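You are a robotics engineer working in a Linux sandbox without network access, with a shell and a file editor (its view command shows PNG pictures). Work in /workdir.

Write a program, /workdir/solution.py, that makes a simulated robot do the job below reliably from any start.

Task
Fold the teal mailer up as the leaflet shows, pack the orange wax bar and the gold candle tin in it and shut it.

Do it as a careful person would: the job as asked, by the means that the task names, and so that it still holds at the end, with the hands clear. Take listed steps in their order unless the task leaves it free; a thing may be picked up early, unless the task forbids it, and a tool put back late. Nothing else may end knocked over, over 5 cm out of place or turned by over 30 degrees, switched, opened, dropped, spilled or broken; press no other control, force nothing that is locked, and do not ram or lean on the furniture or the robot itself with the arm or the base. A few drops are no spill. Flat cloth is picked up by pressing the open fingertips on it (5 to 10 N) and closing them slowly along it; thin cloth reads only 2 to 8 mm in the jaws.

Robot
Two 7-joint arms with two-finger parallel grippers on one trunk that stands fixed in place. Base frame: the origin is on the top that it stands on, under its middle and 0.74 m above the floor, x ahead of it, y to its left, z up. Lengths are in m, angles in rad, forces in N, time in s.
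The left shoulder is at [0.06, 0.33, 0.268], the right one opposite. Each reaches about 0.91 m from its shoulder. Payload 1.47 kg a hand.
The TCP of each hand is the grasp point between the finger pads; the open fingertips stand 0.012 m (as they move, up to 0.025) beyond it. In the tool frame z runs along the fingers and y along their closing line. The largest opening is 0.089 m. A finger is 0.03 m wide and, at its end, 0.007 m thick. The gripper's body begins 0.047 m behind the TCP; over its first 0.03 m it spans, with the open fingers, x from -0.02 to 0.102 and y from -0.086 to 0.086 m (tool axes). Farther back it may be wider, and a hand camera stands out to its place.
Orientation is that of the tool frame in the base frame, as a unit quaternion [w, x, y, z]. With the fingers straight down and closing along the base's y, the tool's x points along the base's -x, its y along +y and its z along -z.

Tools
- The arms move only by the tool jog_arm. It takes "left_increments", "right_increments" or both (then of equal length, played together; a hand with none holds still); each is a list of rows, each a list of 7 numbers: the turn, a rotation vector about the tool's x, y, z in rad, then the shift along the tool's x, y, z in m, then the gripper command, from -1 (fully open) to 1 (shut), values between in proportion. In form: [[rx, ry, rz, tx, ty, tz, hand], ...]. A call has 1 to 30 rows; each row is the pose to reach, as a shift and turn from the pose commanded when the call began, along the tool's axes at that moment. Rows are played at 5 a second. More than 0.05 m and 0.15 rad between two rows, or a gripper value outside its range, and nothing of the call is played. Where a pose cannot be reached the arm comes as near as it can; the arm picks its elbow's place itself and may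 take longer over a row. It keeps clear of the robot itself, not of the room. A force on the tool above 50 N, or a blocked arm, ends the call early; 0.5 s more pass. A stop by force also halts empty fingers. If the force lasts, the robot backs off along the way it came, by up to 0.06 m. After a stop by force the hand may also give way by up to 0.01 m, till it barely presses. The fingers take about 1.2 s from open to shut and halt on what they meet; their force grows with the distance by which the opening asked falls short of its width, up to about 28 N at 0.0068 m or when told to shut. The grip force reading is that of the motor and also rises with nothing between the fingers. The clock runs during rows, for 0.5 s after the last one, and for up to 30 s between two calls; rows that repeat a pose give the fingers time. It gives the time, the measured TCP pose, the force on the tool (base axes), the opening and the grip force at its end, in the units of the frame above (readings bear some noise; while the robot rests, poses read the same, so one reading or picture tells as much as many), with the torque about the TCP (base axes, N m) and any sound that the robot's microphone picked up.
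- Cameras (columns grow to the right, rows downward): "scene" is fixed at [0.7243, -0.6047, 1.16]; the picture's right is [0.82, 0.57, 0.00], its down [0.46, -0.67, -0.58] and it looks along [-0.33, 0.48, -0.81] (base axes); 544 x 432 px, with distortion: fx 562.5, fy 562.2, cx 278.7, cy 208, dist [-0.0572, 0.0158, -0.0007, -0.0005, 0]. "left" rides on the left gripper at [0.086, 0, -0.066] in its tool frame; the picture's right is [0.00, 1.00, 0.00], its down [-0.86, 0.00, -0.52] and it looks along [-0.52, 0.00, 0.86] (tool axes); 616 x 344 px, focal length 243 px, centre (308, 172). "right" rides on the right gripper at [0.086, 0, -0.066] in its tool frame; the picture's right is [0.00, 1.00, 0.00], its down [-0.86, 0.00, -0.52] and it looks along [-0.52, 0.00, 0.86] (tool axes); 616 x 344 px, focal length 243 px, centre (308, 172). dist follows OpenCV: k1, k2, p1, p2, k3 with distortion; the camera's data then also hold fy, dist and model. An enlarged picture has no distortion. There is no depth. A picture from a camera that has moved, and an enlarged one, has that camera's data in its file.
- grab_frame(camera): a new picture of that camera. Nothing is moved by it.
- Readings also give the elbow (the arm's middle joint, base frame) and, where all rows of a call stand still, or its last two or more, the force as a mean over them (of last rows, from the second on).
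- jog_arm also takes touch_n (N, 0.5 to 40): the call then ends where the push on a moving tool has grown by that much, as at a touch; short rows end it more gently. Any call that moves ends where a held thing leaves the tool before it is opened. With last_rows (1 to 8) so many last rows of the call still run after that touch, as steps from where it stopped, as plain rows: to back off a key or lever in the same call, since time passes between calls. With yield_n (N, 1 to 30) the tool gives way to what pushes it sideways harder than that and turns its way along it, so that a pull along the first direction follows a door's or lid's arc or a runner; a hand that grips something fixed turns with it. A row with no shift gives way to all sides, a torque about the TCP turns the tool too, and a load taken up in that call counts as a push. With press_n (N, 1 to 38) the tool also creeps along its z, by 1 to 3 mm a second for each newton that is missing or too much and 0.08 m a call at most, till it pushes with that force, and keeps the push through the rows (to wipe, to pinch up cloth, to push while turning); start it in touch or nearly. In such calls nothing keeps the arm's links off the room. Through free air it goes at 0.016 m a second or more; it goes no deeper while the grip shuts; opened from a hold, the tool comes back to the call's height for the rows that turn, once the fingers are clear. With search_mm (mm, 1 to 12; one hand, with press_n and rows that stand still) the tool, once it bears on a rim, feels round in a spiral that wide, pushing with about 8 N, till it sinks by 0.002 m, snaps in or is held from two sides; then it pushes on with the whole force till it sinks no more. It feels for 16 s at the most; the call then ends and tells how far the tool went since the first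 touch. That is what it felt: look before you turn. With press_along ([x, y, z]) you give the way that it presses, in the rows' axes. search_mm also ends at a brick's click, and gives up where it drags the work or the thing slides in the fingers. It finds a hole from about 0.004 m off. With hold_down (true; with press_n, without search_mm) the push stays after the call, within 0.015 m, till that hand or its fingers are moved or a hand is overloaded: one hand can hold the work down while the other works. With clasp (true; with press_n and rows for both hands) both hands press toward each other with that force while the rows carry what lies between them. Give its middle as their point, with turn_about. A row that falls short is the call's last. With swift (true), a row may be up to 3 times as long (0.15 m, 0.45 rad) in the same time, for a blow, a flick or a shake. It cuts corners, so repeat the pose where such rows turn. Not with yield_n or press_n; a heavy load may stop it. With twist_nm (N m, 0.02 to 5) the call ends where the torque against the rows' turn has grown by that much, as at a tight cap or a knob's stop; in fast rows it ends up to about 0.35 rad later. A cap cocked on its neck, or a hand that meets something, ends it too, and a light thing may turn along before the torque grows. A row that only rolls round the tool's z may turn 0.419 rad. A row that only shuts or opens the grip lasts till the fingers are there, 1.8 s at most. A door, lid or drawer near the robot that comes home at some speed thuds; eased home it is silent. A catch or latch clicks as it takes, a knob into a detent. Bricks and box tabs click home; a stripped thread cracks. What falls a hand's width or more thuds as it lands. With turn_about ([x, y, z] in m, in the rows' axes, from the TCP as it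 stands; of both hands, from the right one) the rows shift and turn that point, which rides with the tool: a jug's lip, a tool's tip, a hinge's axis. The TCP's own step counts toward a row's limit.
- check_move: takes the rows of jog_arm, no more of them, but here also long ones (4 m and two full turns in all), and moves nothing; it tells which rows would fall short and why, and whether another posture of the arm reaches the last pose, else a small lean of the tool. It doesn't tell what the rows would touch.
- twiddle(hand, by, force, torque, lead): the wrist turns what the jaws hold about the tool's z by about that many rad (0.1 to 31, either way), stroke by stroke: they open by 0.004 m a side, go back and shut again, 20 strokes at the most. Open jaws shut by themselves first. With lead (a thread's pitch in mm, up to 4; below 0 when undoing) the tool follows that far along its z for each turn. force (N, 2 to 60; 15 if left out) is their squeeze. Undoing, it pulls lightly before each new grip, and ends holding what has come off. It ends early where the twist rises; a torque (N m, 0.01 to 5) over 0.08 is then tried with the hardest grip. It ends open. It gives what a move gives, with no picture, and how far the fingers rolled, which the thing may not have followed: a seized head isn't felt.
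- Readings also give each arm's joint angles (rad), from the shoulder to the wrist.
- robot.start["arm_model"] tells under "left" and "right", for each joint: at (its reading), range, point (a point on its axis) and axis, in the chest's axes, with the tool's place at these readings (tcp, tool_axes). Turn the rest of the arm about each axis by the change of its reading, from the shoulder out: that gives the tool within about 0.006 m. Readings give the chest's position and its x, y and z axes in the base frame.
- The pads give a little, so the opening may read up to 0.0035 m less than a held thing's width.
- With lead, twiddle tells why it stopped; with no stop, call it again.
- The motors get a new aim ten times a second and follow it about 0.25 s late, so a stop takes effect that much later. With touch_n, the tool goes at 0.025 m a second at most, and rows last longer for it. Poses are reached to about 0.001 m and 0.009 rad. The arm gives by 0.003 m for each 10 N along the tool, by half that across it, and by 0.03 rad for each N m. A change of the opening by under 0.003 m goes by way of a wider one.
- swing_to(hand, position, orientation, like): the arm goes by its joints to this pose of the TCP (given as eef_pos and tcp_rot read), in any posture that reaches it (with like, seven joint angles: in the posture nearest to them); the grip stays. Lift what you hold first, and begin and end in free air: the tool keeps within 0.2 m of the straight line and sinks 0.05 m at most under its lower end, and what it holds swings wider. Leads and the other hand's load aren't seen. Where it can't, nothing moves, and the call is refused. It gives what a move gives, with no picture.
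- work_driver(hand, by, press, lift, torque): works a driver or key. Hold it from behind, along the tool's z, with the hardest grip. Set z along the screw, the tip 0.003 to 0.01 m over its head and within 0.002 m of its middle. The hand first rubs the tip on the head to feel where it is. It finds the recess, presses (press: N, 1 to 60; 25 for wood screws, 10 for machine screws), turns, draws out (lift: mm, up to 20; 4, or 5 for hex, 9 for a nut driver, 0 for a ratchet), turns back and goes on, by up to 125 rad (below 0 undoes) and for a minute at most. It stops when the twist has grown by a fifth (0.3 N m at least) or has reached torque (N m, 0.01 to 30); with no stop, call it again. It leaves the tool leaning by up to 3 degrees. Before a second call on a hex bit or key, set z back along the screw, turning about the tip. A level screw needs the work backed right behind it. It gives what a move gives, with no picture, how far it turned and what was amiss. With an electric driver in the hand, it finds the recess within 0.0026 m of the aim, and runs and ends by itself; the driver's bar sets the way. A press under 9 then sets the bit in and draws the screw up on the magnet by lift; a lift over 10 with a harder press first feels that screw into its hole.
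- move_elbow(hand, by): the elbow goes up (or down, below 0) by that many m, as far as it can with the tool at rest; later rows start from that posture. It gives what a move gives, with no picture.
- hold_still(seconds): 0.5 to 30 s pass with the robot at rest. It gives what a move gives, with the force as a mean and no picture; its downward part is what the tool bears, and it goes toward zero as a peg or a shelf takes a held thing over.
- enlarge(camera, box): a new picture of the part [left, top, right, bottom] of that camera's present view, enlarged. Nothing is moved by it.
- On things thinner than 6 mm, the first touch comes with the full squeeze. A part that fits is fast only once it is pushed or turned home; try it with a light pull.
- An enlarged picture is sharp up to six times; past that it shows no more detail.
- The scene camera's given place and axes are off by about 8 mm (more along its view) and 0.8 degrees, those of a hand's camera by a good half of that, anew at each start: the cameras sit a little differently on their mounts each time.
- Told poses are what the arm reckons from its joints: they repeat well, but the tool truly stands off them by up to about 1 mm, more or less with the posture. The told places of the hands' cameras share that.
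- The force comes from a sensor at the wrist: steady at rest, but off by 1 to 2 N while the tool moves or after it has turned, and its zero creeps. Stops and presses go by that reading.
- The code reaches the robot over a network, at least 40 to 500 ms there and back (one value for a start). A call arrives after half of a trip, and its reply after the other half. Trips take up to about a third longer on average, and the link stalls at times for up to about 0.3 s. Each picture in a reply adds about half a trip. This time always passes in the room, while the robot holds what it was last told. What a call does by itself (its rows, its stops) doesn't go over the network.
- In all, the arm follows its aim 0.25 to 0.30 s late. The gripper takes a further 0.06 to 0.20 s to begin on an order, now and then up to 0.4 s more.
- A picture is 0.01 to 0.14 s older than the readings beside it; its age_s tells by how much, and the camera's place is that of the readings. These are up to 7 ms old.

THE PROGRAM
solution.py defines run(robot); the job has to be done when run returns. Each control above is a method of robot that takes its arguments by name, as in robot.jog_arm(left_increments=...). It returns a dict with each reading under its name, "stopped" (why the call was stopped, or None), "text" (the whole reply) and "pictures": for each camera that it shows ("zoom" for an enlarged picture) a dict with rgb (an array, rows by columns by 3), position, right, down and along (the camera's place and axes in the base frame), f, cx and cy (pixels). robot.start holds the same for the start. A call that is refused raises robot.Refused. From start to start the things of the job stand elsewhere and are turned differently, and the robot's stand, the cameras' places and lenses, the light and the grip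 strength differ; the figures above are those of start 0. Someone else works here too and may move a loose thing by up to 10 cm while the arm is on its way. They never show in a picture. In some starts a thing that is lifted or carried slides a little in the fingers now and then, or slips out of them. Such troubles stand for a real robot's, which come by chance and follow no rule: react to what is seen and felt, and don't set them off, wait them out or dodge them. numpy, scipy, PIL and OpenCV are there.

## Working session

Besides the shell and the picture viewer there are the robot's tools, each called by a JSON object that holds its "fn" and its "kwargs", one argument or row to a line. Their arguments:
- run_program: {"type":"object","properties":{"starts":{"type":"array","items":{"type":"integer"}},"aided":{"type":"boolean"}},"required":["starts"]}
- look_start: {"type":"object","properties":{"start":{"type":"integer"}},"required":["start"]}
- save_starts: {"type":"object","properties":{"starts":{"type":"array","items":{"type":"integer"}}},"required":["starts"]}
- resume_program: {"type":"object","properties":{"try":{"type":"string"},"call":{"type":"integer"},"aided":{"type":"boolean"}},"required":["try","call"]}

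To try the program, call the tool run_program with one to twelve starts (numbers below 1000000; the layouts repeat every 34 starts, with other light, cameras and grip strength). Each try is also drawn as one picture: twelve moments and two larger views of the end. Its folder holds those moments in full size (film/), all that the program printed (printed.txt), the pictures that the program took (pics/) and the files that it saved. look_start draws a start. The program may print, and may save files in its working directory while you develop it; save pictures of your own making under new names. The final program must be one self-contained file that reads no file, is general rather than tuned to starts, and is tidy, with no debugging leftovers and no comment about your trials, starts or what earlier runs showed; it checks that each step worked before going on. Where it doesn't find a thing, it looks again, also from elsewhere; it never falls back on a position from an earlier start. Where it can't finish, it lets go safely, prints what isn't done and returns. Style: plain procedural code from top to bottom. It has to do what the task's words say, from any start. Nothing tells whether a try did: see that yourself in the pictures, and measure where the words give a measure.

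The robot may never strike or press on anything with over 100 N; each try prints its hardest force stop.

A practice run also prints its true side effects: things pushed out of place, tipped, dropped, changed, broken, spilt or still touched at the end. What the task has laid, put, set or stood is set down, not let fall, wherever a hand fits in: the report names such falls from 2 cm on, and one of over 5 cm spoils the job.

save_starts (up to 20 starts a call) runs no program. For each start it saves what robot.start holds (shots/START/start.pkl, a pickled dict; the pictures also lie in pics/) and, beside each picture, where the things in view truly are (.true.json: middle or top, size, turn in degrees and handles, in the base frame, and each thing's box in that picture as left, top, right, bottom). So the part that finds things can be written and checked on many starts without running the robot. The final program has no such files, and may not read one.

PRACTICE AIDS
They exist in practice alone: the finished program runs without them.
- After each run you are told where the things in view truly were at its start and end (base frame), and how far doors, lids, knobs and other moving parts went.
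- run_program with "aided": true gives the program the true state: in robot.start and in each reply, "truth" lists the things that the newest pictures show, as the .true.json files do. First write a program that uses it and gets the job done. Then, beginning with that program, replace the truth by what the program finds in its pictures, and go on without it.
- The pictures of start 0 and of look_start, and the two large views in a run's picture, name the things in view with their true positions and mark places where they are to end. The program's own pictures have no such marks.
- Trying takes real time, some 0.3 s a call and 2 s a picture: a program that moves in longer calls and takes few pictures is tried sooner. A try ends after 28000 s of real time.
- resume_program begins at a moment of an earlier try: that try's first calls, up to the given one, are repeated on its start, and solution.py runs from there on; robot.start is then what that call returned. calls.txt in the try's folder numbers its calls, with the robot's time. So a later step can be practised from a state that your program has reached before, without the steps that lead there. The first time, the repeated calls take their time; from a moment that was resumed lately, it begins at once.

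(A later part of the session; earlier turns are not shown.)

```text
truly, parts that move: teal mailer front wall turns from 90 (shut) to 0 (open) degrees: 0 at the start, 0 to 143.9 on the way, 89.1 at the end; teal mailer left front ear turns from 90 (shut) to 0 (open) degrees: -0 at the start, -20.3 to 148.6 on the way, 89.5 at the end; teal mailer right front ear turns from 90 (shut) to 0 (open) degrees: -0 at the start, -20.3 to 152.1 on the way, 89.5 at the end; teal mailer left outer wall turns from 90 (shut) to 0 (open) degrees: 0 at the start, 0 to 90.4 on the way, 89.6 at the end; teal mailer left wall top turns from 90 (shut) to 0 (open) degrees: 0 at the start, 0 to 98.8 on the way, 92.7 at the end; teal mailer right outer wall turns from 90 (shut) to 0 (open) degrees: -0 at the start, -0.1 to 90.4 on the way, 89.6 at the end; teal mailer left inner wall turns from 90 (shut) to 0 (open) degrees: 0 at the start, 0 to 108.7 on the way, 86.6 at the end; teal mailer back wall turns from 90 (shut) to 0 (open) degrees: -0 at the start, -1.3 to 148.4 on the way, 91.2 at the end
The mailer is folded, packed and shut.

start 217: the program ran to its end; ended at 583 s after 298 calls; force stops 0; side effects: none; picture: runs/070_start217/film.png
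truly, at the start (base frame, m): teal mailer middle [0.182, -0.13, 0.002], turned 60.0 degrees; orange wax bar middle [0.078, 0.227, 0.009], turned -34.0 degrees; teal mailer inside top [0.179, -0.128, 0.003], turned 60.0 degrees; gold candle tin middle [0.229, 0.197, 0.01], turned 6.0 degrees; teal mailer right front ear middle [0.317, -0.07, 0.002], turned to -0.0 degrees (shut 90.0, open 0.0); teal mailer front wall middle [0.258, -0.174, 0.002], turned to 0.0 degrees (shut 90.0, open 0.0); teal mailer right outer wall middle [0.247, -0.018, 0.002], turned to -0.0 degrees (shut 90.0, open 0.0); teal mailer right inner wall middle [0.282, 0.042, 0.002], turned to 0.0 degrees (shut 90.0, open 0.0); teal mailer left front ear middle [0.197, -0.277, 0.002], turned to -0.0 degrees (shut 90.0, open 0.0); teal mailer right wall top middle [0.265, 0.013, 0.002], turned to 0.0 degrees (shut 90.0, open 0.0); teal mailer left outer wall middle [0.117, -0.243, 0.002], turned to 0.0 degrees (shut 90.0, open 0.0); teal mailer right back ear middle [0.167, 0.017, 0.002], turned to 0.0 degrees (shut 90.0, open 0.0); teal mailer back wall middle [0.106, -0.086, 0.002], turned to -0.0 degrees (shut 90.0, open 0.0); teal mailer left wall top middle [0.1, -0.273, 0.002], turned to 0.0 degrees (shut 90.0, open 0.0)
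truly, at the end (base frame, m): teal mailer right wall top middle [0.256, 0.057, 0.064], turned to 92.5 degrees (shut 90.0, open 0.0); teal mailer left wall top middle [0.25, -0.133, 0.064], turned to 92.7 degrees (shut 90.0, open 0.0); teal mailer right outer wall middle [0.256, 0.06, 0.033], turned to 89.6 degrees (shut 90.0, open 0.0); teal mailer right lid wing middle [0.254, 0.049, 0.039], turned to 89.5 degrees (shut 90.0, open 0.0); teal mailer left outer wall middle [0.25, -0.137, 0.033], turned to 89.6 degrees (shut 90.0, open 0.0); teal mailer right inner wall middle [0.255, 0.053, 0.033], turned to 86.9 degrees (shut 90.0, open 0.0); teal mailer left lid wing middle [0.249, -0.125, 0.039], turned to 90.1 degrees (shut 90.0, open 0.0); teal mailer left inner wall middle [0.25, -0.13, 0.033], turned to 86.7 degrees (shut 90.0, open 0.0); teal mailer lid middle [0.253, -0.038, 0.062], turned to 91.2 degrees (shut 90.0, open 0.0); teal mailer front wall middle [0.31, -0.04, 0.033], turned to 89.1 degrees (shut 90.0, open 0.0); teal mailer back wall middle [0.197, -0.037, 0.033], turned to 91.2 degrees (shut 90.0, open 0.0); thumb nut middle [0.193, -0.515, 0.008], turned -90.0 degrees; vent pipe middle [0.108, -0.522, 0.039], turned -90.0 degrees; pipe rack middle [0.108, -0.55, 0.01], turned 90.0 degrees; vent pipe middle [0.108, -0.578, 0.039], turned -90.0 degrees
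truly, parts that move: teal mailer right front ear turns from 90 (shut) to 0 (open) degrees: -0 at the start, -13.5 to 149.3 on the way, 89.5 at the end; teal mailer front wall turns from 90 (shut) to 0 (open) degrees: 0 at the start, 0 to 141.4 on the way, 89.1 at the end; teal mailer right outer wall turns from 90 (shut) to 0 (open) degrees: -0 at the start, -0.1 to 90.4 on the way, 89.6 at the end; teal mailer right inner wall turns from 90 (shut) to 0 (open) degrees: 0 at the start, 0 to 109 on the way, 86.9 at the end; teal mailer left front ear turns from 90 (shut) to 0 (open) degrees: -0 at the start, -13.5 to 148.5 on the way, 89.5 at the end; teal mailer right wall top turns from 90 (shut) to 0 (open) degrees: 0 at the start, 0 to 98.1 on the way, 92.5 at the end; teal mailer left outer wall turns from 90 (shut) to 0 (open) degrees: 0 at the start, -0.1 to 90.4 on the way, 89.6 at the end; teal mailer right back ear turns from 90 (shut) to 0 (open) degrees: 0 at the start, -28.5 to 152.5 on the way, 89.5 at the end
The mailer is folded, packed and shut.

start 218: the program ran to its end; ended at 658 s after 344 calls; force stops 0; side effects: none; picture: runs/070_start218/film.png
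truly, at the start (base frame, m): teal mailer middle [0.183, -0.141, 0.002], turned 102.0 degrees; orange wax bar middle [0.199, 0.263, 0.009], turned 49.0 degrees; teal mailer inside top [0.179, -0.142, 0.003], turned 102.0 degrees; gold candle tin middle [0.305, 0.139, 0.01], turned 160.0 degrees; teal mailer left front ear middle [0.293, -0.24, 0.002], turned to -0.0 degrees (shut 90.0, open 0.0); teal mailer front wall middle [0.269, -0.123, 0.002], turned to 0.0 degrees (shut 90.0, open 0.0); teal mailer left outer wall middle [0.211, -0.268, 0.002], turned to 0.0 degrees (shut 90.0, open 0.0); teal mailer left wall top middle [0.218, -0.303, 0.002], turned to 0.0 degrees (shut 90.0, open 0.0); teal mailer left inner wall middle [0.225, -0.336, 0.002], turned to 0.0 degrees (shut 90.0, open 0.0); teal mailer right front ear middle [0.242, -0.006, 0.002], turned to -0.0 degrees (shut 90.0, open 0.0); teal mailer left back ear middle [0.124, -0.277, 0.002], turned to 0.0 degrees (shut 90.0, open 0.0); teal mailer right inner wall middle [0.141, 0.053, 0.002], turned to 0.0 degrees (shut 90.0, open 0.0); teal mailer right wall top middle [0.148, 0.02, 0.002], turned to 0.0 degrees (shut 90.0, open 0.0); teal mailer right outer wall middle [0.156, -0.014, 0.002], turned to -0.0 degrees (shut 90.0, open 0.0); teal mailer back wall middle [0.097, -0.16, 0.002], turned to -0.0 degrees (shut 90.0, open 0.0); thumb nut middle [0.243, -0.515, 0.008], turned -90.0 degrees
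truly, at the end (base frame, m): teal mailer right wall top middle [0.305, 0.059, 0.064], turned to 91.6 degrees (shut 90.0, open 0.0); teal mailer left wall top middle [0.297, -0.131, 0.064], turned to 92.6 degrees (shut 90.0, open 0.0); teal mailer right outer wall middle [0.305, 0.063, 0.033], turned to 89.6 degrees (shut 90.0, open 0.0); teal mailer right lid wing middle [0.303, 0.051, 0.039], turned to 91.1 degrees (shut 90.0, open 0.0); teal mailer right inner wall middle [0.304, 0.056, 0.033], turned to 87.8 degrees (shut 90.0, open 0.0); teal mailer left outer wall middle [0.297, -0.134, 0.033], turned to 89.6 degrees (shut 90.0, open 0.0); teal mailer left lid wing middle [0.297, -0.123, 0.039], turned to 89.2 degrees (shut 90.0, open 0.0); teal mailer left inner wall middle [0.297, -0.127, 0.033], turned to 86.7 degrees (shut 90.0, open 0.0); teal mailer lid middle [0.301, -0.036, 0.062], turned to 91.2 degrees (shut 90.0, open 0.0); teal mailer front wall middle [0.358, -0.038, 0.033], turned to 89.1 degrees (shut 90.0, open 0.0); teal mailer tuck flap middle [0.355, -0.038, 0.032], turned to 88.4 degrees (shut 90.0, open 0.0); teal mailer back wall middle [0.245, -0.033, 0.033], turned to 91.2 degrees (shut 90.0, open 0.0); thumb nut middle [0.243, -0.515, 0.008], turned -90.0 degrees; vent pipe middle [0.158, -0.522, 0.039], turned -90.0 degrees; pipe rack middle [0.158, -0.55, 0.01], turned 90.0 degrees; vent pipe middle [0.158, -0.578, 0.039], turned -90.0 degrees
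truly, parts that move: teal mailer left front ear turns from 90 (shut) to 0 (open) degrees: -0 at the start, -13 to 148.8 on the way, 89.5 at the end; teal mailer front wall turns from 90 (shut) to 0 (open) degrees: 0 at the start, 0 to 141.2 on the way, 89.1 at the end; teal mailer left outer wall turns from 90 (shut) to 0 (open) degrees: 0 at the start, -0.1 to 90.4 on the way, 89.6 at the end; teal mailer left wall top turns from 90 (shut) to 0 (open) degrees: 0 at the start, 0 to 98.3 on the way, 92.6 at the end; teal mailer left inner wall turns from 90 (shut) to 0 (open) degrees: 0 at the start, 0 to 107.9 on the way, 86.7 at the end; teal mailer right front ear turns from 90 (shut) to 0 (open) degrees: -0 at the start, -13 to 151.5 on the way, 89.5 at the end; teal mailer left back ear turns from 90 (shut) to 0 (open) degrees: 0 at the start, -27.8 to 144.7 on the way, 89.5 at the end; teal mailer right inner wall turns from 90 (shut) to 0 (open) degrees: 0 at the start, 0 to 108.2 on the way, 87.8 at the end
The mailer is folded, packed and shut.

start 219: the program ran to its end; ended at 538 s after 298 calls; force stops 0; side effects: none; picture: runs/070_start219/film.png
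truly, at the start (base frame, m): teal mailer middle [0.287, -0.12, 0.002], turned 108.0 degrees; orange wax bar middle [0.076, 0.148, 0.009], turned -159.0 degrees; teal mailer inside top [0.283, -0.121, 0.003], turned 108.0 degrees; teal mailer front wall middle [0.371, -0.093, 0.002], turned to 0.0 degrees (shut 90.0, open 0.0); teal mailer left front ear middle [0.406, -0.208, 0.002], turned to -0.0 degrees (shut 90.0, open 0.0); teal mailer left outer wall middle [0.327, -0.244, 0.002], turned to 0.0 degrees (shut 90.0, open 0.0); teal mailer right front ear middle [0.333, 0.02, 0.002], turned to -0.0 degrees (shut 90.0, open 0.0); teal mailer left wall top middle [0.337, -0.277, 0.002], turned to 0.0 degrees (shut 90.0, open 0.0); teal mailer left inner wall middle [0.348, -0.31, 0.002], turned to 0.0 degrees (shut 90.0, open 0.0); teal mailer right outer wall middle [0.248, 0.004, 0.002], turned to -0.0 degrees (shut 90.0, open 0.0); teal mailer back wall middle [0.203, -0.147, 0.002], turned to -0.0 degrees (shut 90.0, open 0.0); teal mailer left back ear middle [0.241, -0.261, 0.002], turned to 0.0 degrees (shut 90.0, open 0.0); teal mailer right wall top middle [0.237, 0.037, 0.002], turned to 0.0 degrees (shut 90.0, open 0.0); teal mailer right inner wall middle [0.227, 0.07, 0.002], turned to 0.0 degrees (shut 90.0, open 0.0); teal mailer right back ear middle [0.168, -0.032, 0.002], turned to 0.0 degrees (shut 90.0, open 0.0); teal mailer lid middle [0.121, -0.173, 0.002], turned to -0.0 degrees (shut 90.0, open 0.0)
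truly, at the end (base frame, m): teal mailer right wall top middle [0.35, 0.057, 0.064], turned to 92.4 degrees (shut 90.0, open 0.0); teal mailer left wall top middle [0.344, -0.133, 0.064], turned to 92.1 degrees (shut 90.0, open 0.0); teal mailer right outer wall middle [0.35, 0.06, 0.033], turned to 89.6 degrees (shut 90.0, open 0.0); teal mailer right lid wing middle [0.349, 0.049, 0.039], turned to 89.0 degrees (shut 90.0, open 0.0); teal mailer right inner wall middle [0.35, 0.053, 0.033], turned to 87.0 degrees (shut 90.0, open 0.0); teal mailer left outer wall middle [0.344, -0.137, 0.033], turned to 89.6 degrees (shut 90.0, open 0.0); teal mailer left lid wing middle [0.343, -0.125, 0.039], turned to 89.9 degrees (shut 90.0, open 0.0); teal mailer left inner wall middle [0.344, -0.13, 0.033], turned to 87.3 degrees (shut 90.0, open 0.0); teal mailer lid middle [0.347, -0.038, 0.062], turned to 91.2 degrees (shut 90.0, open 0.0); teal mailer front wall middle [0.404, -0.04, 0.033], turned to 89.1 degrees (shut 90.0, open 0.0); teal mailer back wall middle [0.291, -0.036, 0.033], turned to 91.2 degrees (shut 90.0, open 0.0); thumb nut middle [0.293, -0.515, 0.008], turned -90.0 degrees; vent pipe middle [0.208, -0.522, 0.039], turned -90.0 degrees; pipe rack middle [0.208, -0.55, 0.01], turned 90.0 degrees; vent pipe middle [0.208, -0.578, 0.039], turned -90.0 degrees
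truly, parts that move: teal mailer front wall turns from 90 (shut) to 0 (open) degrees: 0 at the start, 0 to 142.1 on the way, 89.1 at the end; teal mailer left front ear turns from 90 (shut) to 0 (open) degrees: -0 at the start, -15.6 to 149.3 on the way, 89.5 at the end; teal mailer left outer wall turns from 90 (shut) to 0 (open) degrees: 0 at the start, 0 to 90.3 on the way, 89.6 at the end; teal mailer right front ear turns from 90 (shut) to 0 (open) degrees: -0 at the start, -15.6 to 148.6 on the way, 89.5 at the end; teal mailer left wall top turns from 90 (shut) to 0 (open) degrees: 0 at the start, 0 to 97.7 on the way, 92.1 at the end; teal mailer left inner wall turns from 90 (shut) to 0 (open) degrees: 0 at the start, 0 to 109.7 on the way, 87.3 at the end; teal mailer right outer wall turns from 90 (shut) to 0 (open) degrees: -0 at the start, -0.1 to 90.4 on the way, 89.6 at the end; teal mailer back wall turns from 90 (shut) to 0 (open) degrees: -0 at the start, -1.3 to 148.3 on the way, 91.2 at the end
The mailer is folded, packed and shut.

start 220: the program ran to its end; ended at 564 s after 317 calls; force stops 0; side effects: none; picture: runs/070_start220/film.png
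truly, at the start (base frame, m): teal mailer middle [0.179, -0.06, 0.002], turned 65.0 degrees; orange wax bar middle [0.237, 0.28, 0.009], turned -28.0 degrees; teal mailer inside top [0.175, -0.059, 0.003], turned 65.0 degrees; gold candle tin middle [0.297, 0.18, 0.01], turned 146.0 degrees; teal mailer right front ear middle [0.308, 0.012, 0.002], turned to -0.0 degrees (shut 90.0, open 0.0); teal mailer right inner wall middle [0.263, 0.12, 0.002], turned to 0.0 degrees (shut 90.0, open 0.0); teal mailer front wall middle [0.259, -0.097, 0.002], turned to 0.0 degrees (shut 90.0, open 0.0); teal mailer right wall top middle [0.249, 0.089, 0.002], turned to 0.0 degrees (shut 90.0, open 0.0); teal mailer right outer wall middle [0.234, 0.057, 0.002], turned to -0.0 degrees (shut 90.0, open 0.0); teal mailer right back ear middle [0.151, 0.085, 0.002], turned to 0.0 degrees (shut 90.0, open 0.0); teal mailer left front ear middle [0.207, -0.206, 0.002], turned to -0.0 degrees (shut 90.0, open 0.0)
truly, at the end (base frame, m): teal mailer right wall top middle [0.296, 0.058, 0.064], turned to 91.8 degrees (shut 90.0, open 0.0); teal mailer left wall top middle [0.292, -0.133, 0.064], turned to 92.6 degrees (shut 90.0, open 0.0); teal mailer right outer wall middle [0.296, 0.061, 0.033], turned to 89.6 degrees (shut 90.0, open 0.0); teal mailer left outer wall middle [0.292, -0.136, 0.033], turned to 89.6 degrees (shut 90.0, open 0.0); teal mailer left lid wing middle [0.292, -0.125, 0.039], turned to 89.3 degrees (shut 90.0, open 0.0); teal mailer right lid wing middle [0.295, 0.05, 0.039], turned to 89.7 degrees (shut 90.0, open 0.0); teal mailer right inner wall middle [0.296, 0.054, 0.033], turned to 87.5 degrees (shut 90.0, open 0.0); teal mailer left inner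 wall middle [0.292, -0.129, 0.033], turned to 86.7 degrees (shut 90.0, open 0.0); teal mailer lid middle [0.294, -0.038, 0.062], turned to 91.2 degrees (shut 90.0, open 0.0); teal mailer front wall middle [0.351, -0.039, 0.033], turned to 89.1 degrees (shut 90.0, open 0.0); teal mailer back wall middle [0.238, -0.037, 0.033], turned to 91.2 degrees (shut 90.0, open 0.0); thumb nut middle [0.243, -0.465, 0.008], turned -90.0 degrees; vent pipe middle [0.158, -0.472, 0.039], turned -90.0 degrees; pipe rack middle [0.158, -0.5, 0.01], turned 90.0 degrees; vent pipe middle [0.158, -0.528, 0.039], turned -90.0 degrees
truly, parts that move: teal mailer right front ear turns from 90 (shut) to 0 (open) degrees: -0 at the start, -17.4 to 150 on the way, 89.5 at the end; teal mailer right inner wall turns from 90 (shut) to 0 (open) degrees: 0 at the start, 0 to 109 on the way, 87.5 at the end; teal mailer front wall turns from 90 (shut) to 0 (open) degrees: 0 at the start, 0 to 142.8 on the way, 89.1 at the end; teal mailer right wall top turns from 90 (shut) to 0 (open) degrees: 0 at the start, 0 to 97.3 on the way, 91.8 at the end; teal mailer right outer wall turns from 90 (shut) to 0 (open) degrees: -0 at the start, -0 to 90.4 on the way, 89.6 at the end; teal mailer right back ear turns from 90 (shut) to 0 (open) degrees: 0 at the start, -26.6 to 157.8 on the way, 89.5 at the end; teal mailer left front ear turns from 90 (shut) to 0 (open) degrees: -0 at the start, -17.4 to 149.6 on the way, 89.5 at the end; teal mailer left outer wall turns from 90 (shut) to 0 (open) degrees: 0 at the start, 0 to 90.3 on the way, 89.6 at the end
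The mailer is folded, packed and shut.

start 221: the program ran to its end; ended at 553 s after 298 calls; force stops 0; side effects: none; picture: runs/070_start221/film.png
truly, at the start (base frame, m): teal mailer middle [0.291, -0.129, 0.002], turned 93.0 degrees; orange wax bar middle [0.157, 0.147, 0.009], turned -35.0 degrees; teal mailer inside top [0.287, -0.129, 0.003], turned 93.0 degrees; gold candle tin middle [0.177, 0.261, 0.01], turned 143.0 degrees; teal mailer front wall middle [0.379, -0.125, 0.002], turned to 0.0 degrees (shut 90.0, open 0.0); teal mailer left front ear middle [0.383, -0.245, 0.002], turned to -0.0 degrees (shut 90.0, open 0.0); teal mailer left outer wall middle [0.297, -0.259, 0.002], turned to 0.0 degrees (shut 90.0, open 0.0); teal mailer right front ear middle [0.372, -0.005, 0.002], turned to -0.0 degrees (shut 90.0, open 0.0); teal mailer left wall top middle [0.299, -0.294, 0.002], turned to 0.0 degrees (shut 90.0, open 0.0); teal mailer back wall middle [0.203, -0.133, 0.002], turned to -0.0 degrees (shut 90.0, open 0.0); teal mailer right inner wall middle [0.282, 0.07, 0.002], turned to 0.0 degrees (shut 90.0, open 0.0); teal mailer right outer wall middle [0.285, 0.001, 0.002], turned to -0.0 degrees (shut 90.0, open 0.0); teal mailer left back ear middle [0.21, -0.253, 0.002], turned to 0.0 degrees (shut 90.0, open 0.0); teal mailer left inner wall middle [0.3, -0.328, 0.002], turned to 0.0 degrees (shut 90.0, open 0.0); teal mailer right wall top middle [0.284, 0.036, 0.002], turned to 0.0 degrees (shut 90.0, open 0.0); teal mailer right back ear middle [0.199, -0.013, 0.002], turned to 0.0 degrees (shut 90.0, open 0.0)
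truly, at the end (base frame, m): teal mailer right wall top middle [0.347, 0.059, 0.064], turned to 92.5 degrees (shut 90.0, open 0.0); teal mailer left wall top middle [0.345, -0.132, 0.064], turned to 92.5 degrees (shut 90.0, open 0.0); teal mailer right outer wall middle [0.347, 0.062, 0.033], turned to 89.6 degrees (shut 90.0, open 0.0); teal mailer right lid wing middle [0.346, 0.051, 0.039], turned to 90.0 degrees (shut 90.0, open 0.0); teal mailer right inner wall middle [0.347, 0.055, 0.033], turned to 86.8 degrees (shut 90.0, open 0.0); teal mailer left outer wall middle [0.345, -0.135, 0.033], turned to 89.6 degrees (shut 90.0, open 0.0); teal mailer left lid wing middle [0.344, -0.124, 0.039], turned to 89.5 degrees (shut 90.0, open 0.0); teal mailer left inner wall middle [0.345, -0.128, 0.033], turned to 86.9 degrees (shut 90.0, open 0.0); teal mailer lid middle [0.346, -0.036, 0.062], turned to 91.2 degrees (shut 90.0, open 0.0); teal mailer front wall middle [0.403, -0.037, 0.033], turned to 89.1 degrees (shut 90.0, open 0.0); teal mailer back wall middle [0.29, -0.036, 0.033], turned to 91.2 degrees (shut 90.0, open 0.0); thumb nut middle [0.293, -0.515, 0.008], turned -90.0 degrees; vent pipe middle [0.208, -0.522, 0.039], turned -90.0 degrees; pipe rack middle [0.208, -0.55, 0.01], turned 90.0 degrees; vent pipe middle [0.208, -0.578, 0.039], turned -90.0 degrees
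truly, parts that move: teal mailer front wall turns from 90 (shut) to 0 (open) degrees: 0 at the start, 0 to 143 on the way, 89.1 at the end; teal mailer left front ear turns from 90 (shut) to 0 (open) degrees: -0 at the start, -18 to 148.9 on the way, 89.5 at the end; teal mailer left outer wall turns from 90 (shut) to 0 (open) degrees: 0 at the start, 0 to 90.3 on the way, 89.6 at the end; teal mailer right front ear turns from 90 (shut) to 0 (open) degrees: -0 at the start, -18 to 151.7 on the way, 89.5 at the end; teal mailer left wall top turns from 90 (shut) to 0 (open) degrees: 0 at the start, 0 to 97.8 on the way, 92.5 at the end; teal mailer back wall turns from 90 (shut) to 0 (open) degrees: -0 at the start, -1.3 to 148.2 on the way, 91.2 at the end; teal mailer right inner wall turns from 90 (shut) to 0 (open) degrees: 0 at the start, 0 to 108.5 on the way, 86.8 at the end; teal mailer right outer wall turns from 90 (shut) to 0 (open) degrees: -0 at the start, -0.1 to 90.4 on the way, 89.6 at the end
The mailer is folded, packed and shut.

start 222: the program ran to its end; ended at 76 s after 56 calls; force stops 0; side effects: none; picture: runs/070_start222/film.png
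truly, at the start (base frame, m): teal mailer middle [0.134, 0.065, 0.002], turned -101.0 degrees; orange wax bar middle [0.194, -0.212, 0.009], turned -125.0 degrees; teal mailer inside top [0.138, 0.064, 0.003], turned -101.0 degrees; leaflet middle [0.523, -0.025, 0.133], turned -89.0 degrees; teal mailer tuck flap middle [0.386, 0.015, 0.002], turned to -0.0 degrees (shut 90.0, open 0.0); teal mailer lid middle [0.305, 0.031, 0.002], turned to -0.0 degrees (shut 90.0, open 0.0); teal mailer right lid wing middle [0.284, -0.077, 0.002], turned to 0.0 degrees (shut 90.0, open 0.0); teal mailer left lid wing middle [0.327, 0.139, 0.002], turned to 0.0 degrees (shut 90.0, open 0.0); teal mailer back wall middle [0.221, 0.048, 0.002], turned to -0.0 degrees (shut 90.0, open 0.0); teal mailer right back ear middle [0.196, -0.069, 0.002], turned to 0.0 degrees (shut 90.0, open 0.0); teal mailer left back ear middle [0.243, 0.166, 0.002], turned to 0.0 degrees (shut 90.0, open 0.0); teal mailer right outer wall middle [0.109, -0.062, 0.002], turned to -0.0 degrees (shut 90.0, open 0.0); teal mailer right wall top middle [0.102, -0.096, 0.002], turned to 0.0 degrees (shut 90.0, open 0.0); teal mailer right inner wall middle [0.095, -0.13, 0.002], turned to 0.0 degrees (shut 90.0, open 0.0)
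truly, at the end (base frame, m): teal mailer middle [0.134, 0.065, 0.002], turned -101.0 degrees; orange wax bar middle [0.194, -0.212, 0.009], turned -125.0 degrees; teal mailer inside top [0.138, 0.064, 0.003], turned -101.0 degrees; gold candle tin middle [0.185, -0.38, 0.01], turned -60.0 degrees; teal mailer lid middle [0.305, 0.031, 0.002], turned to -0.0 degrees (shut 90.0, open 0.0); teal mailer back wall middle [0.221, 0.048, 0.002], turned to -0.0 degrees (shut 90.0, open 0.0); teal mailer left lid wing middle [0.327, 0.139, 0.002], turned to 0.0 degrees (shut 90.0, open 0.0); teal mailer left back ear middle [0.243, 0.166, 0.002], turned to 0.0 degrees (shut 90.0, open 0.0); teal mailer tuck flap middle [0.386, 0.015, 0.002], turned to -0.0 degrees (shut 90.0, open 0.0); leaflet middle [0.523, -0.025, 0.133], turned -89.0 degrees; teal mailer right lid wing middle [0.284, -0.077, 0.002], turned to 0.0 degrees (shut 90.0, open 0.0); teal mailer left outer wall middle [0.16, 0.193, 0.002], turned to 0.0 degrees (shut 90.0, open 0.0); teal mailer right back ear middle [0.196, -0.069, 0.002], turned to 0.0 degrees (shut 90.0, open 0.0); teal mailer left wall top middle [0.166, 0.227, 0.002], turned to 0.0 degrees (shut 90.0, open 0.0); teal mailer right inner wall middle [0.095, -0.13, 0.002], turned to 0.0 degrees (shut 90.0, open 0.0); teal mailer left inner wall middle [0.173, 0.261, 0.002], turned to 0.0 degrees (shut 90.0, open 0.0)
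truly, parts that move: teal mailer tuck flap turns from 90 (shut) to 0 (open) degrees: -0 at the start, -0 to -0 on the way, -0 at the end; teal mailer lid turns from 90 (shut) to 0 (open) degrees: -0 at the start, -0 to -0 on the way, -0 at the end; teal mailer right lid wing turns from 90 (shut) to 0 (open) degrees: 0 at the start, 0 to 0 on the way, 0 at the end; teal mailer left lid wing turns from 90 (shut) to 0 (open) degrees: 0 at the start, 0 to 0 on the way, 0 at the end; teal mailer back wall turns from 90 (shut) to 0 (open) degrees: -0 at the start, -0 to -0 on the way, -0 at the end; teal mailer right back ear turns from 90 (shut) to 0 (open) degrees: 0 at the start, 0 to 0 on the way, 0 at the end; teal mailer left back ear turns from 90 (shut) to 0 (open) degrees: 0 at the start, 0 to 0 on the way, 0 at the end; teal mailer right outer wall turns from 90 (shut) to 0 (open) degrees: -0 at the start, -0 to -0 on the way, -0 at the end
Trouble in finding the mailer: no flat mailer is seen with its front wall toward a free table edge ahead
Trouble in finding the mailer: no flat mailer is seen with its front wall toward a free table edge ahead
Trouble in finding the mailer: no flat mailer is seen with its front wall toward a free table edge ahead
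Not done: finding the mailer; raising the front wall; raising the back wall; folding in the ears on the right; folding in the ears on the left; rolling and locking the side wall on the left; rolling and locking the side wall on the right; packing the wax bar and the candle tin; folding the lid's wing on the left; folding the lid's wing on the right; folding the tuck flap; shutting the lid

start 223: the program ran to its end; ended at 578 s after 311 calls; force stops 0; side effects: none; picture: runs/070_start223/film.png
truly, at the start (base frame, m): teal mailer middle [0.12, -0.143, 0.002], turned 86.0 degrees; teal mailer inside top [0.116, -0.142, 0.003], turned 86.0 degrees; gold candle tin middle [0.173, 0.179, 0.01], turned -96.0 degrees; teal mailer right front ear middle [0.215, -0.03, 0.002], turned to -0.0 degrees (shut 90.0, open 0.0); teal mailer left front ear middle [0.197, -0.269, 0.002], turned to -0.0 degrees (shut 90.0, open 0.0); teal mailer front wall middle [0.207, -0.15, 0.002], turned to 0.0 degrees (shut 90.0, open 0.0); teal mailer right inner wall middle [0.135, 0.056, 0.002], turned to 0.0 degrees (shut 90.0, open 0.0); teal mailer right wall top middle [0.133, 0.022, 0.002], turned to 0.0 degrees (shut 90.0, open 0.0); teal mailer right outer wall middle [0.13, -0.013, 0.002], turned to -0.0 degrees (shut 90.0, open 0.0); teal mailer left outer wall middle [0.109, -0.272, 0.002], turned to 0.0 degrees (shut 90.0, open 0.0); teal mailer left wall top middle [0.107, -0.307, 0.002], turned to 0.0 degrees (shut 90.0, open 0.0)
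truly, at the end (base frame, m): teal mailer right wall top middle [0.256, 0.06, 0.064], turned to 92.2 degrees (shut 90.0, open 0.0); teal mailer left wall top middle [0.249, -0.131, 0.064], turned to 92.7 degrees (shut 90.0, open 0.0); teal mailer right outer wall middle [0.256, 0.063, 0.033], turned to 89.6 degrees (shut 90.0, open 0.0); teal mailer right lid wing middle [0.255, 0.051, 0.039], turned to 90.7 degrees (shut 90.0, open 0.0); teal mailer right inner wall middle [0.256, 0.056, 0.033], turned to 87.1 degrees (shut 90.0, open 0.0); teal mailer left outer wall middle [0.249, -0.134, 0.033], turned to 89.6 degrees (shut 90.0, open 0.0); teal mailer left lid wing middle [0.249, -0.122, 0.039], turned to 90.9 degrees (shut 90.0, open 0.0); teal mailer left inner wall middle [0.249, -0.127, 0.033], turned to 86.7 degrees (shut 90.0, open 0.0); teal mailer lid middle [0.253, -0.035, 0.062], turned to 91.2 degrees (shut 90.0, open 0.0); teal mailer front wall middle [0.31, -0.038, 0.033], turned to 89.1 degrees (shut 90.0, open 0.0); teal mailer back wall middle [0.197, -0.033, 0.033], turned to 91.2 degrees (shut 90.0, open 0.0); thumb nut middle [0.193, -0.515, 0.008], turned -90.0 degrees; vent pipe middle [0.108, -0.522, 0.039], turned -90.0 degrees; pipe rack middle [0.108, -0.55, 0.01], turned 90.0 degrees; vent pipe middle [0.108, -0.578, 0.039], turned -90.0 degrees
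truly, parts that move: teal mailer right front ear turns from 90 (shut) to 0 (open) degrees: -0 at the start, -19.3 to 150.8 on the way, 89.5 at the end; teal mailer left front ear turns from 90 (shut) to 0 (open) degrees: -0 at the start, -19.3 to 151 on the way, 89.5 at the end; teal mailer front wall turns from 90 (shut) to 0 (open) degrees: 0 at the start, 0 to 143.6 on the way, 89.1 at the end; teal mailer right inner wall turns from 90 (shut) to 0 (open) degrees: 0 at the start, 0 to 108.8 on the way, 87.1 at the end; teal mailer right wall top turns from 90 (shut) to 0 (open) degrees: 0 at the start, 0 to 99.2 on the way, 92.2 at the end; teal mailer right outer wall turns from 90 (shut) to 0 (open) degrees: -0 at the start, -0.1 to 90.4 on the way, 89.6 at the end; teal mailer left outer wall turns from 90 (shut) to 0 (open) degrees: 0 at the start, 0 to 90.4 on the way, 89.6 at the end; teal mailer left wall top turns from 90 (shut) to 0 (open) degrees: 0 at the start, 0 to 99.2 on the way, 92.7 at the end
The mailer is folded, packed and shut.

start 224: the program ran to its end; ended at 622 s after 336 calls; force stops 0; side effects: none; picture: runs/070_start224/film.png
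truly, at the start (base frame, m): teal mailer middle [0.211, -0.128, 0.002], turned 100.0 degrees; teal mailer inside top [0.207, -0.128, 0.003], turned 100.0 degrees; gold candle tin middle [0.331, 0.281, 0.01], turned 90.0 degrees; teal mailer front wall middle [0.297, -0.112, 0.002], turned to 0.0 degrees (shut 90.0, open 0.0); teal mailer left front ear middle [0.317, -0.231, 0.002], turned to -0.0 degrees (shut 90.0, open 0.0); teal mailer right front ear middle [0.275, 0.005, 0.002], turned to -0.0 degrees (shut 90.0, open 0.0); teal mailer left outer wall middle [0.234, -0.256, 0.002], turned to 0.0 degrees (shut 90.0, open 0.0); teal mailer right outer wall middle [0.188, 0.0, 0.002], turned to -0.0 degrees (shut 90.0, open 0.0); teal mailer left wall top middle [0.24, -0.29, 0.002], turned to 0.0 degrees (shut 90.0, open 0.0); teal mailer right wall top middle [0.182, 0.035, 0.002], turned to 0.0 degrees (shut 90.0, open 0.0); teal mailer left inner wall middle [0.246, -0.324, 0.002], turned to 0.0 degrees (shut 90.0, open 0.0); teal mailer back wall middle [0.124, -0.143, 0.002], turned to -0.0 degrees (shut 90.0, open 0.0); teal mailer right inner wall middle [0.176, 0.068, 0.002], turned to 0.0 degrees (shut 90.0, open 0.0); teal mailer left back ear middle [0.146, -0.261, 0.002], turned to 0.0 degrees (shut 90.0, open 0.0); teal mailer right back ear middle [0.105, -0.025, 0.002], turned to 0.0 degrees (shut 90.0, open 0.0)
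truly, at the end (base frame, m): teal mailer right wall top middle [0.349, 0.06, 0.064], turned to 92.5 degrees (shut 90.0, open 0.0); teal mailer left wall top middle [0.347, -0.13, 0.064], turned to 92.6 degrees (shut 90.0, open 0.0); teal mailer right outer wall middle [0.349, 0.064, 0.033], turned to 89.6 degrees (shut 90.0, open 0.0); teal mailer right lid wing middle [0.348, 0.053, 0.039], turned to 89.0 degrees (shut 90.0, open 0.0); teal mailer left outer wall middle [0.347, -0.133, 0.033], turned to 89.6 degrees (shut 90.0, open 0.0); teal mailer left lid wing middle [0.346, -0.122, 0.039], turned to 89.0 degrees (shut 90.0, open 0.0); teal mailer right inner wall middle [0.349, 0.057, 0.033], turned to 86.9 degrees (shut 90.0, open 0.0); teal mailer left inner wall middle [0.347, -0.126, 0.033], turned to 86.8 degrees (shut 90.0, open 0.0); teal mailer lid middle [0.348, -0.035, 0.062], turned to 91.2 degrees (shut 90.0, open 0.0); teal mailer front wall middle [0.405, -0.035, 0.033], turned to 89.1 degrees (shut 90.0, open 0.0); teal mailer back wall middle [0.292, -0.034, 0.033], turned to 91.2 degrees (shut 90.0, open 0.0); thumb nut middle [0.293, -0.515, 0.008], turned -90.0 degrees; vent pipe middle [0.208, -0.522, 0.039], turned -90.0 degrees; pipe rack middle [0.208, -0.55, 0.01], turned 90.0 degrees; vent pipe middle [0.208, -0.578, 0.039], turned -90.0 degrees
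truly, parts that move: teal mailer front wall turns from 90 (shut) to 0 (open) degrees: 0 at the start, 0 to 142.8 on the way, 89.1 at the end; teal mailer left front ear turns from 90 (shut) to 0 (open) degrees: -0 at the start, -17.3 to 150.5 on the way, 89.5 at the end; teal mailer right front ear turns from 90 (shut) to 0 (open) degrees: -0 at the start, -17.3 to 151.9 on the way, 89.5 at the end; teal mailer left outer wall turns from 90 (shut) to 0 (open) degrees: 0 at the start, 0 to 90.4 on the way, 89.6 at the end; teal mailer right outer wall turns from 90 (shut) to 0 (open) degrees: -0 at the start, -0.1 to 90.4 on the way, 89.6 at the end; teal mailer left wall top turns from 90 (shut) to 0 (open) degrees: 0 at the start, 0 to 97.7 on the way, 92.6 at the end; teal mailer right wall top turns from 90 (shut) to 0 (open) degrees: 0 at the start, 0 to 97.3 on the way, 92.5 at the end; teal mailer left inner wall turns from 90 (shut) to 0 (open) degrees: 0 at the start, 0 to 110.2 on the way, 86.8 at the end
The mailer is folded, packed and shut.

start 225: the program ran to its end; ended at 547 s after 317 calls; force stops 0; side effects: none; picture: runs/070_start225/film.png
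truly, at the start (base frame, m): teal mailer middle [0.205, -0.096, 0.002], turned 82.0 degrees; orange wax bar middle [0.3, 0.2, 0.009], turned -83.0 degrees; teal mailer inside top [0.201, -0.096, 0.003], turned 82.0 degrees; teal mailer front wall middle [0.292, -0.108, 0.002], turned to 0.0 degrees (shut 90.0, open 0.0); teal mailer left front ear middle [0.275, -0.227, 0.002], turned to -0.0 degrees (shut 90.0, open 0.0); teal mailer right front ear middle [0.307, 0.011, 0.002], turned to -0.0 degrees (shut 90.0, open 0.0); teal mailer right inner wall middle [0.232, 0.101, 0.002], turned to 0.0 degrees (shut 90.0, open 0.0); teal mailer right wall top middle [0.228, 0.067, 0.002], turned to 0.0 degrees (shut 90.0, open 0.0); teal mailer left outer wall middle [0.187, -0.225, 0.002], turned to 0.0 degrees (shut 90.0, open 0.0); teal mailer right outer wall middle [0.223, 0.032, 0.002], turned to -0.0 degrees (shut 90.0, open 0.0); teal mailer left wall top middle [0.183, -0.26, 0.002], turned to 0.0 degrees (shut 90.0, open 0.0); teal mailer left inner wall middle [0.178, -0.294, 0.002], turned to 0.0 degrees (shut 90.0, open 0.0); teal mailer back wall middle [0.118, -0.084, 0.002], turned to -0.0 degrees (shut 90.0, open 0.0); teal mailer left back ear middle [0.103, -0.203, 0.002], turned to 0.0 degrees (shut 90.0, open 0.0)
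truly, at the end (base frame, m): teal mailer right wall top middle [0.299, 0.056, 0.064], turned to 91.7 degrees (shut 90.0, open 0.0); teal mailer left wall top middle [0.294, -0.134, 0.064], turned to 92.6 degrees (shut 90.0, open 0.0); teal mailer right outer wall middle [0.299, 0.06, 0.033], turned to 89.6 degrees (shut 90.0, open 0.0); teal mailer right lid wing middle [0.298, 0.048, 0.039], turned to 89.6 degrees (shut 90.0, open 0.0); teal mailer left outer wall middle [0.294, -0.137, 0.033], turned to 89.6 degrees (shut 90.0, open 0.0); teal mailer left lid wing middle [0.293, -0.126, 0.039], turned to 89.2 degrees (shut 90.0, open 0.0); teal mailer right inner wall middle [0.299, 0.052, 0.033], turned to 87.6 degrees (shut 90.0, open 0.0); teal mailer left inner wall middle [0.294, -0.13, 0.033], turned to 86.7 degrees (shut 90.0, open 0.0); teal mailer lid middle [0.296, -0.039, 0.062], turned to 91.2 degrees (shut 90.0, open 0.0); teal mailer front wall middle [0.353, -0.041, 0.033], turned to 89.1 degrees (shut 90.0, open 0.0); teal mailer back wall middle [0.241, -0.037, 0.033], turned to 91.2 degrees (shut 90.0, open 0.0); thumb nut middle [0.243, -0.465, 0.008], turned -90.0 degrees; vent pipe middle [0.158, -0.472, 0.039], turned -90.0 degrees; pipe rack middle [0.158, -0.5, 0.01], turned 90.0 degrees; vent pipe middle [0.158, -0.528, 0.039], turned -90.0 degrees
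truly, parts that move: teal mailer front wall turns from 90 (shut) to 0 (open) degrees: 0 at the start, 0 to 144.6 on the way, 89.1 at the end; teal mailer left front ear turns from 90 (shut) to 0 (open) degrees: -0 at the start, -22.2 to 149.1 on the way, 89.5 at the end; teal mailer right front ear turns from 90 (shut) to 0 (open) degrees: -0 at the start, -22.2 to 148.8 on the way, 89.5 at the end; teal mailer right inner wall turns from 90 (shut) to 0 (open) degrees: 0 at the start, 0 to 109.7 on the way, 87.6 at the end; teal mailer right wall top turns from 90 (shut) to 0 (open) degrees: 0 at the start, 0 to 98.1 on the way, 91.7 at the end; teal mailer left outer wall turns from 90 (shut) to 0 (open) degrees: 0 at the start, 0 to 90.4 on the way, 89.6 at the end; teal mailer right outer wall turns from 90 (shut) to 0 (open) degrees: -0 at the start, -0 to 90.4 on the way, 89.6 at the end; teal mailer left wall top turns from 90 (shut) to 0 (open) degrees: 0 at the start, 0 to 98.4 on the way, 92.6 at the end
The mailer is folded, packed and shut.
```

View /workdir/runs/070_start214/film.png

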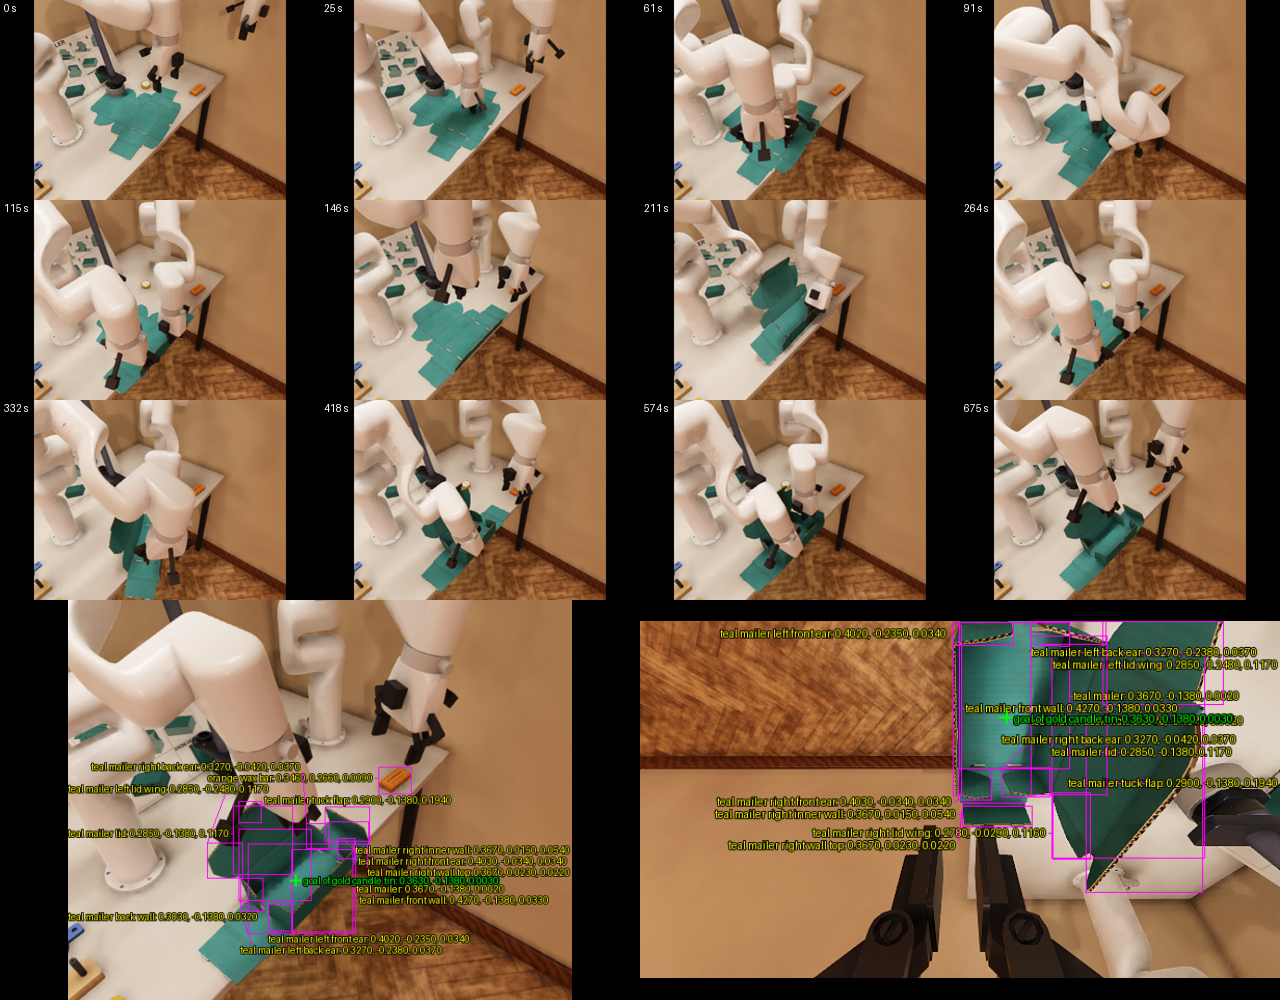

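```bash
cd /workdir && ls runs/070_start214 runs/070_start214/film; ls runs/070_start214/pics | grep png | tr '\n' ' '; echo; sed -n 1,5p runs/070_start214/calls.txt | cut -c1-300; cat prog/z_dev.py; cat tools/f
```

```text
runs/070_start214:
calls.txt
film
film.png
pics
printed.txt
solution.py

runs/070_start214/film:
00_0s.png
01_25s.png
02_61s.png
03_91s.png
04_115s.png
05_146s.png
06_211s.png
07_264s.png
08_332s.png
09_418s.png
10_574s.png
11_675s.png
000_left.png 000_right.png 000_scene.png 007_left.png 008_right.png 011_left.png 012_right.png 022_left.png 023_right.png 031_left.png 032_right.png 039_left.png 040_right.png 052_left.png 053_right.png 060_left.png 061_right.png 064_left.png 065_right.png 079_left.png 080_right.png 082_left.png 083_right.png 089_left.png 090_right.png 095_left.png 096_right.png 101_left.png 102_right.png 117_left.png 125_left.png 126_right.png 139_left.png 140_right.png 142_left.png 143_right.png 147_left.png 148_right.png 160_left.png 178_left.png 179_right.png 191_left.png 192_right.png 194_left.png 195_right.png 198_left.png 199_right.png 201_left.png 202_right.png 208_left.png 209_right.png 213_left.png 214_right.png 219_left.png 220_right.png 233_left.png 249_left.png 250_right.png 251_left.png 252_right.png 254_left.png 255_right.png 260_left.png 261_right.png 271_right.png 273_left.png 274_right.png 281_left.png 282_right.png 286_left.png 287_right.png 297_left.png 299_left.png 300_right.png 304_left.png 305_right.png 310_left.png 311_right.png 317_left.png 318_right.png 323_left.png 324_right.png 339_left.png 340_right.png 357_left.png 358_right.png 360_left.png 361_right.png 365_left.png 366_right.png 372_left.png 373_right.png 378_left.png 379_right.png 384_left.png 385_right.png 404_left.png 405_right.png 422_left.png 423_right.png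 425_left.png 426_right.png 430_left.png 431_right.png 437_left.png 438_right.png 443_left.png 444_right.png 449_left.png 450_right.png 469_left.png 470_right.png 
1 3.9 s swing_to
2 4.7 s jog_arm
3 8.2 s swing_to
4 9.0 s jog_arm
5 9.8 s jog_arm


# ================= development hooks
import json as _json, pickle as _pickle, traceback as _tb, sys as _sys
import time as _time
_D={'t0':_time.time(),'n':0,'truth':{}}
def _say(*a):
    with open('say.txt','a') as f: print(*a,file=f)
def _f(v,d=0): return '('+' '.join(f'{x:.{d}f}' for x in v)+')'
_SH={'front wall':'F','back wall':'B','left front ear':'fe-','right front ear':'fe+','left back ear':'be-','right back ear':'be+','left outer wall':'o-','left wall top':'t-','left inner wall':'i-','right outer wall':'o+','right wall top':'t+','right inner wall':'i+','lid':'lid','left lid wing':'w-','right lid wing':'w+','tuck flap':'tk'}
def _angles(all=False):
    T=_D['truth']; L=_D.setdefault('last',{}); s=[]
    for k,v in _SH.items():
        if k in T and abs(T[k]['now']-(0 if all else L.get(k,0)))>1.5: s.append(f"{v}={T[k]['now']:.0f}"); L[k]=T[k]['now']
    for k,v in (('teal mailer','M'),('orange wax bar','bar'),('gold candle tin','tin')):
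        if k in T:
            m=T[k]; x=np.r_[np.array(m['centre'])*1000,m['yaw'],m['tilt']]
            if all or np.abs(x-L.get(k,1e9)).max()>1.5: s.append(v+_f(x)); L[k]=x
    return ' '.join(s)
_command,_play,_look,_fit,_see,_crease,_choose=command,play,look,fit_outline,see_good,crease_angle,choose_grasps
def _who():
    f=_sys._getframe(2)
    while f.f_code.co_name in ('go','move','rest','swing','untwist','set_gap','play','look','locate','command','dwell','<genexpr>','<dictcomp>'): f=f.f_back
    return f.f_code.co_name[:12]
def command(name,**k):
    if _D['n']>800 or _time.time()-_D['t0']>2400: _say('FAILED budget'); raise SystemExit
    r=_command(name,**k); _D['n']+=1
    for t in r.get('truth') or []: t['n']=_D['n']; _D['truth'][t['name'].replace('teal mailer ','')]=t
    with open('log.jsonl','a') as f: f.write(_json.dumps({'n':_D['n'],'name':name,'args':k,'r':{a:b for a,b in r.items() if a!='pictures'}})+'\n')
    if name!='grab_frame':
        _D['extra']=[l.split(': ',1)[-1][:110] for l in r['text'].split('\n') if 'out of reach' in l or not l.startswith(('left','right','chest','time_s','hardest','stop','head'))]
        if r['stopped']: _D['extra'].append('STOP '+r['stopped'][:70])
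        if name=='check_move': _say(_D['n'],'check_move',r['text'][:150])
        elif name!='jog_arm': _say(_D['n'],f"{r['time_s']:.0f}s",_who(),name,k.get('hand',''),'|',_angles(),'!!'+str(_D['extra']) if _D['extra'] else '')
    return r
def play(paths,**o):
    s=_play(paths,**o); r=state['reading']; m=''
    for h in SIDE:
        if h in paths:
            e=box_axes().T@(measured(h)[0]-paths[h][-1][0]); q=np.array(r[h+'_joint angles']); lim=np.array(state['model'][h]['range'])
            m+=' '+h[0].upper()+(' e'+_f(e) if length(e)>2.5 else '')+(f' g{gap_of(h):.1f}' if abs(gap_of(h)-state[h][2])>1 else '')
            if min((q-lim[:,0]).min(),(lim[:,1]-q).min())<0.15 or abs(q[2])>1.3 or q[5]<0.15: m+=' q'+_f(q,1)
        if length(force_on(h))>6.5: m+=f' F{h[0]}'+_f(force_on(h))
    _say(_D['n'],f"{r['time_s']:.0f}s",_who()+m,'|',_angles(),'!!'+str(_D['extra']) if _D['extra'] else '')
    return s
def _k(n): return n if isinstance(n,str) else ''.join(w[0] for w in n[0].split())+'+-'[n[1]<0]
def fit_outline(views,box,cal):
    with open('fits.pkl','ab') as f: _pickle.dump((_D['n'],[(v['hand'],v['position']) for v in views],{k:state.get(k) for k in ('fold','mounts','white','edge','model','chest')}|{'reading':{k:v for k,v in state['reading'].items() if 'joint' in k}},box,cal,_D['truth']),f)
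    o=_fit(views,box,cal); m=_D['truth'].get('teal mailer')
    _say(_D['n'],'  fit %.2f'%o[0],_f(o[1],1),'d'+_f(o[1]-box),'err'+_f(o[1]-[m['centre'][0]*1000,m['centre'][1]*1000,m['yaw']],1) if m and m['n']>=_D['n']-2 else '',' '.join(f'{_k(k)}={v:.0f}' for k,v in o[2].items() if k in ('back','lid') or abs(v-state['fold'][k])>3))
    return o
def see_good(view,name,*a,**kw):
    o=_see(view,name,*a,**kw); m=[t for k,t in _D['truth'].items() if k in ('orange '+name,'gold '+name)]
    _say(_D['n'],'  see',name,a or '',None if o is None else _f(o),('true'+_f(np.r_[np.array(m[0]['centre'])*1000,m[0]['yaw']%180])) if m else ''); return o
def crease_angle(views,name,c):
    o=_crease(views,name,c); s=np.array([overlap(views,state["box"],folded_panels({**state["fold"],name:a})) for a in c]); _say('   check',_k(name),o,_f(s-s[0])); return o
def choose_grasps(*a):
    o=_choose(*a); R=o[1][0][1]; _say('   grasp',o[0],'heading %.0f lean %.0f'%(atan2(R[1,0],R[0,0]),np.degrees(np.arccos(-R[2,2])))); return o
_clear=stand_clear
def stand_clear():
    _say('TROUBLE',repr(_sys.exc_info()[1])[:200])
    for c in ('left','right','scene'): command('grab_frame',camera=c)
    _clear()
def run(robot):
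    first=0
    if _RESUME:
        first,n,st=_pickle.loads(_RESUME); state.update(st,robot=robot); _D['n']=n
        for t in robot.start.get('truth') or []: t['n']=n; _D['truth'][t['name'].replace('teal mailer ','')]=t
    else: begin(robot)
    for k in range(first,_LAST):
        _pickle.dump((k,_D['n'],{a:b for a,b in state.items() if a!='robot'} | {'reading':{a:b for a,b in state['reading'].items() if a not in ('pictures','truth')}}),open(f'stage{k}.pkl','wb'))
        _say('==',k,STEPS[k][1].__name__,'call',_D['n'],'edge',state.get('edge'),_angles(True))
        try: ok=try_step(*STEPS[k])
        except Exception: _say(_tb.format_exc()); ok=False
        if not ok: _say('FAILED'); return
    _pickle.dump((_LAST,_D['n'],{a:b for a,b in state.items() if a!='robot'} | {'reading':{a:b for a,b in state['reading'].items() if a not in ('pictures','truth')}}),open(f'stage{_LAST}.pkl','wb'))
    _say('== END call',_D['n'],_angles(True))
#!/bin/bash
# f [run] [tail]: verdict per start
cd /workdir/runs; r=${1:-l}; [ $r = l ] && r=$(ls | tail -1 | cut -c1-3); date +%T
for d in ${r}*; do echo "#### $d $(grep '^==' $d/say.txt | tail -1 | grep -oE '^== [0-9A-Z]+|call [0-9]+|(t.|lid|w.|tk)=[0-9-]+' | tr '\n' ' ') strokes $(sed -n '/^== 1 /,/^== 2 /p' $d/say.txt | grep -c feel_to) $(grep -o FAILED $d/say.txt)"; grep -v '|  $' $d/say.txt | grep -B${2:-2} -E 'TROUBLE|leant|Traceback|its limit|set_right' | head -24 | cut -c1-190; done; true
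```

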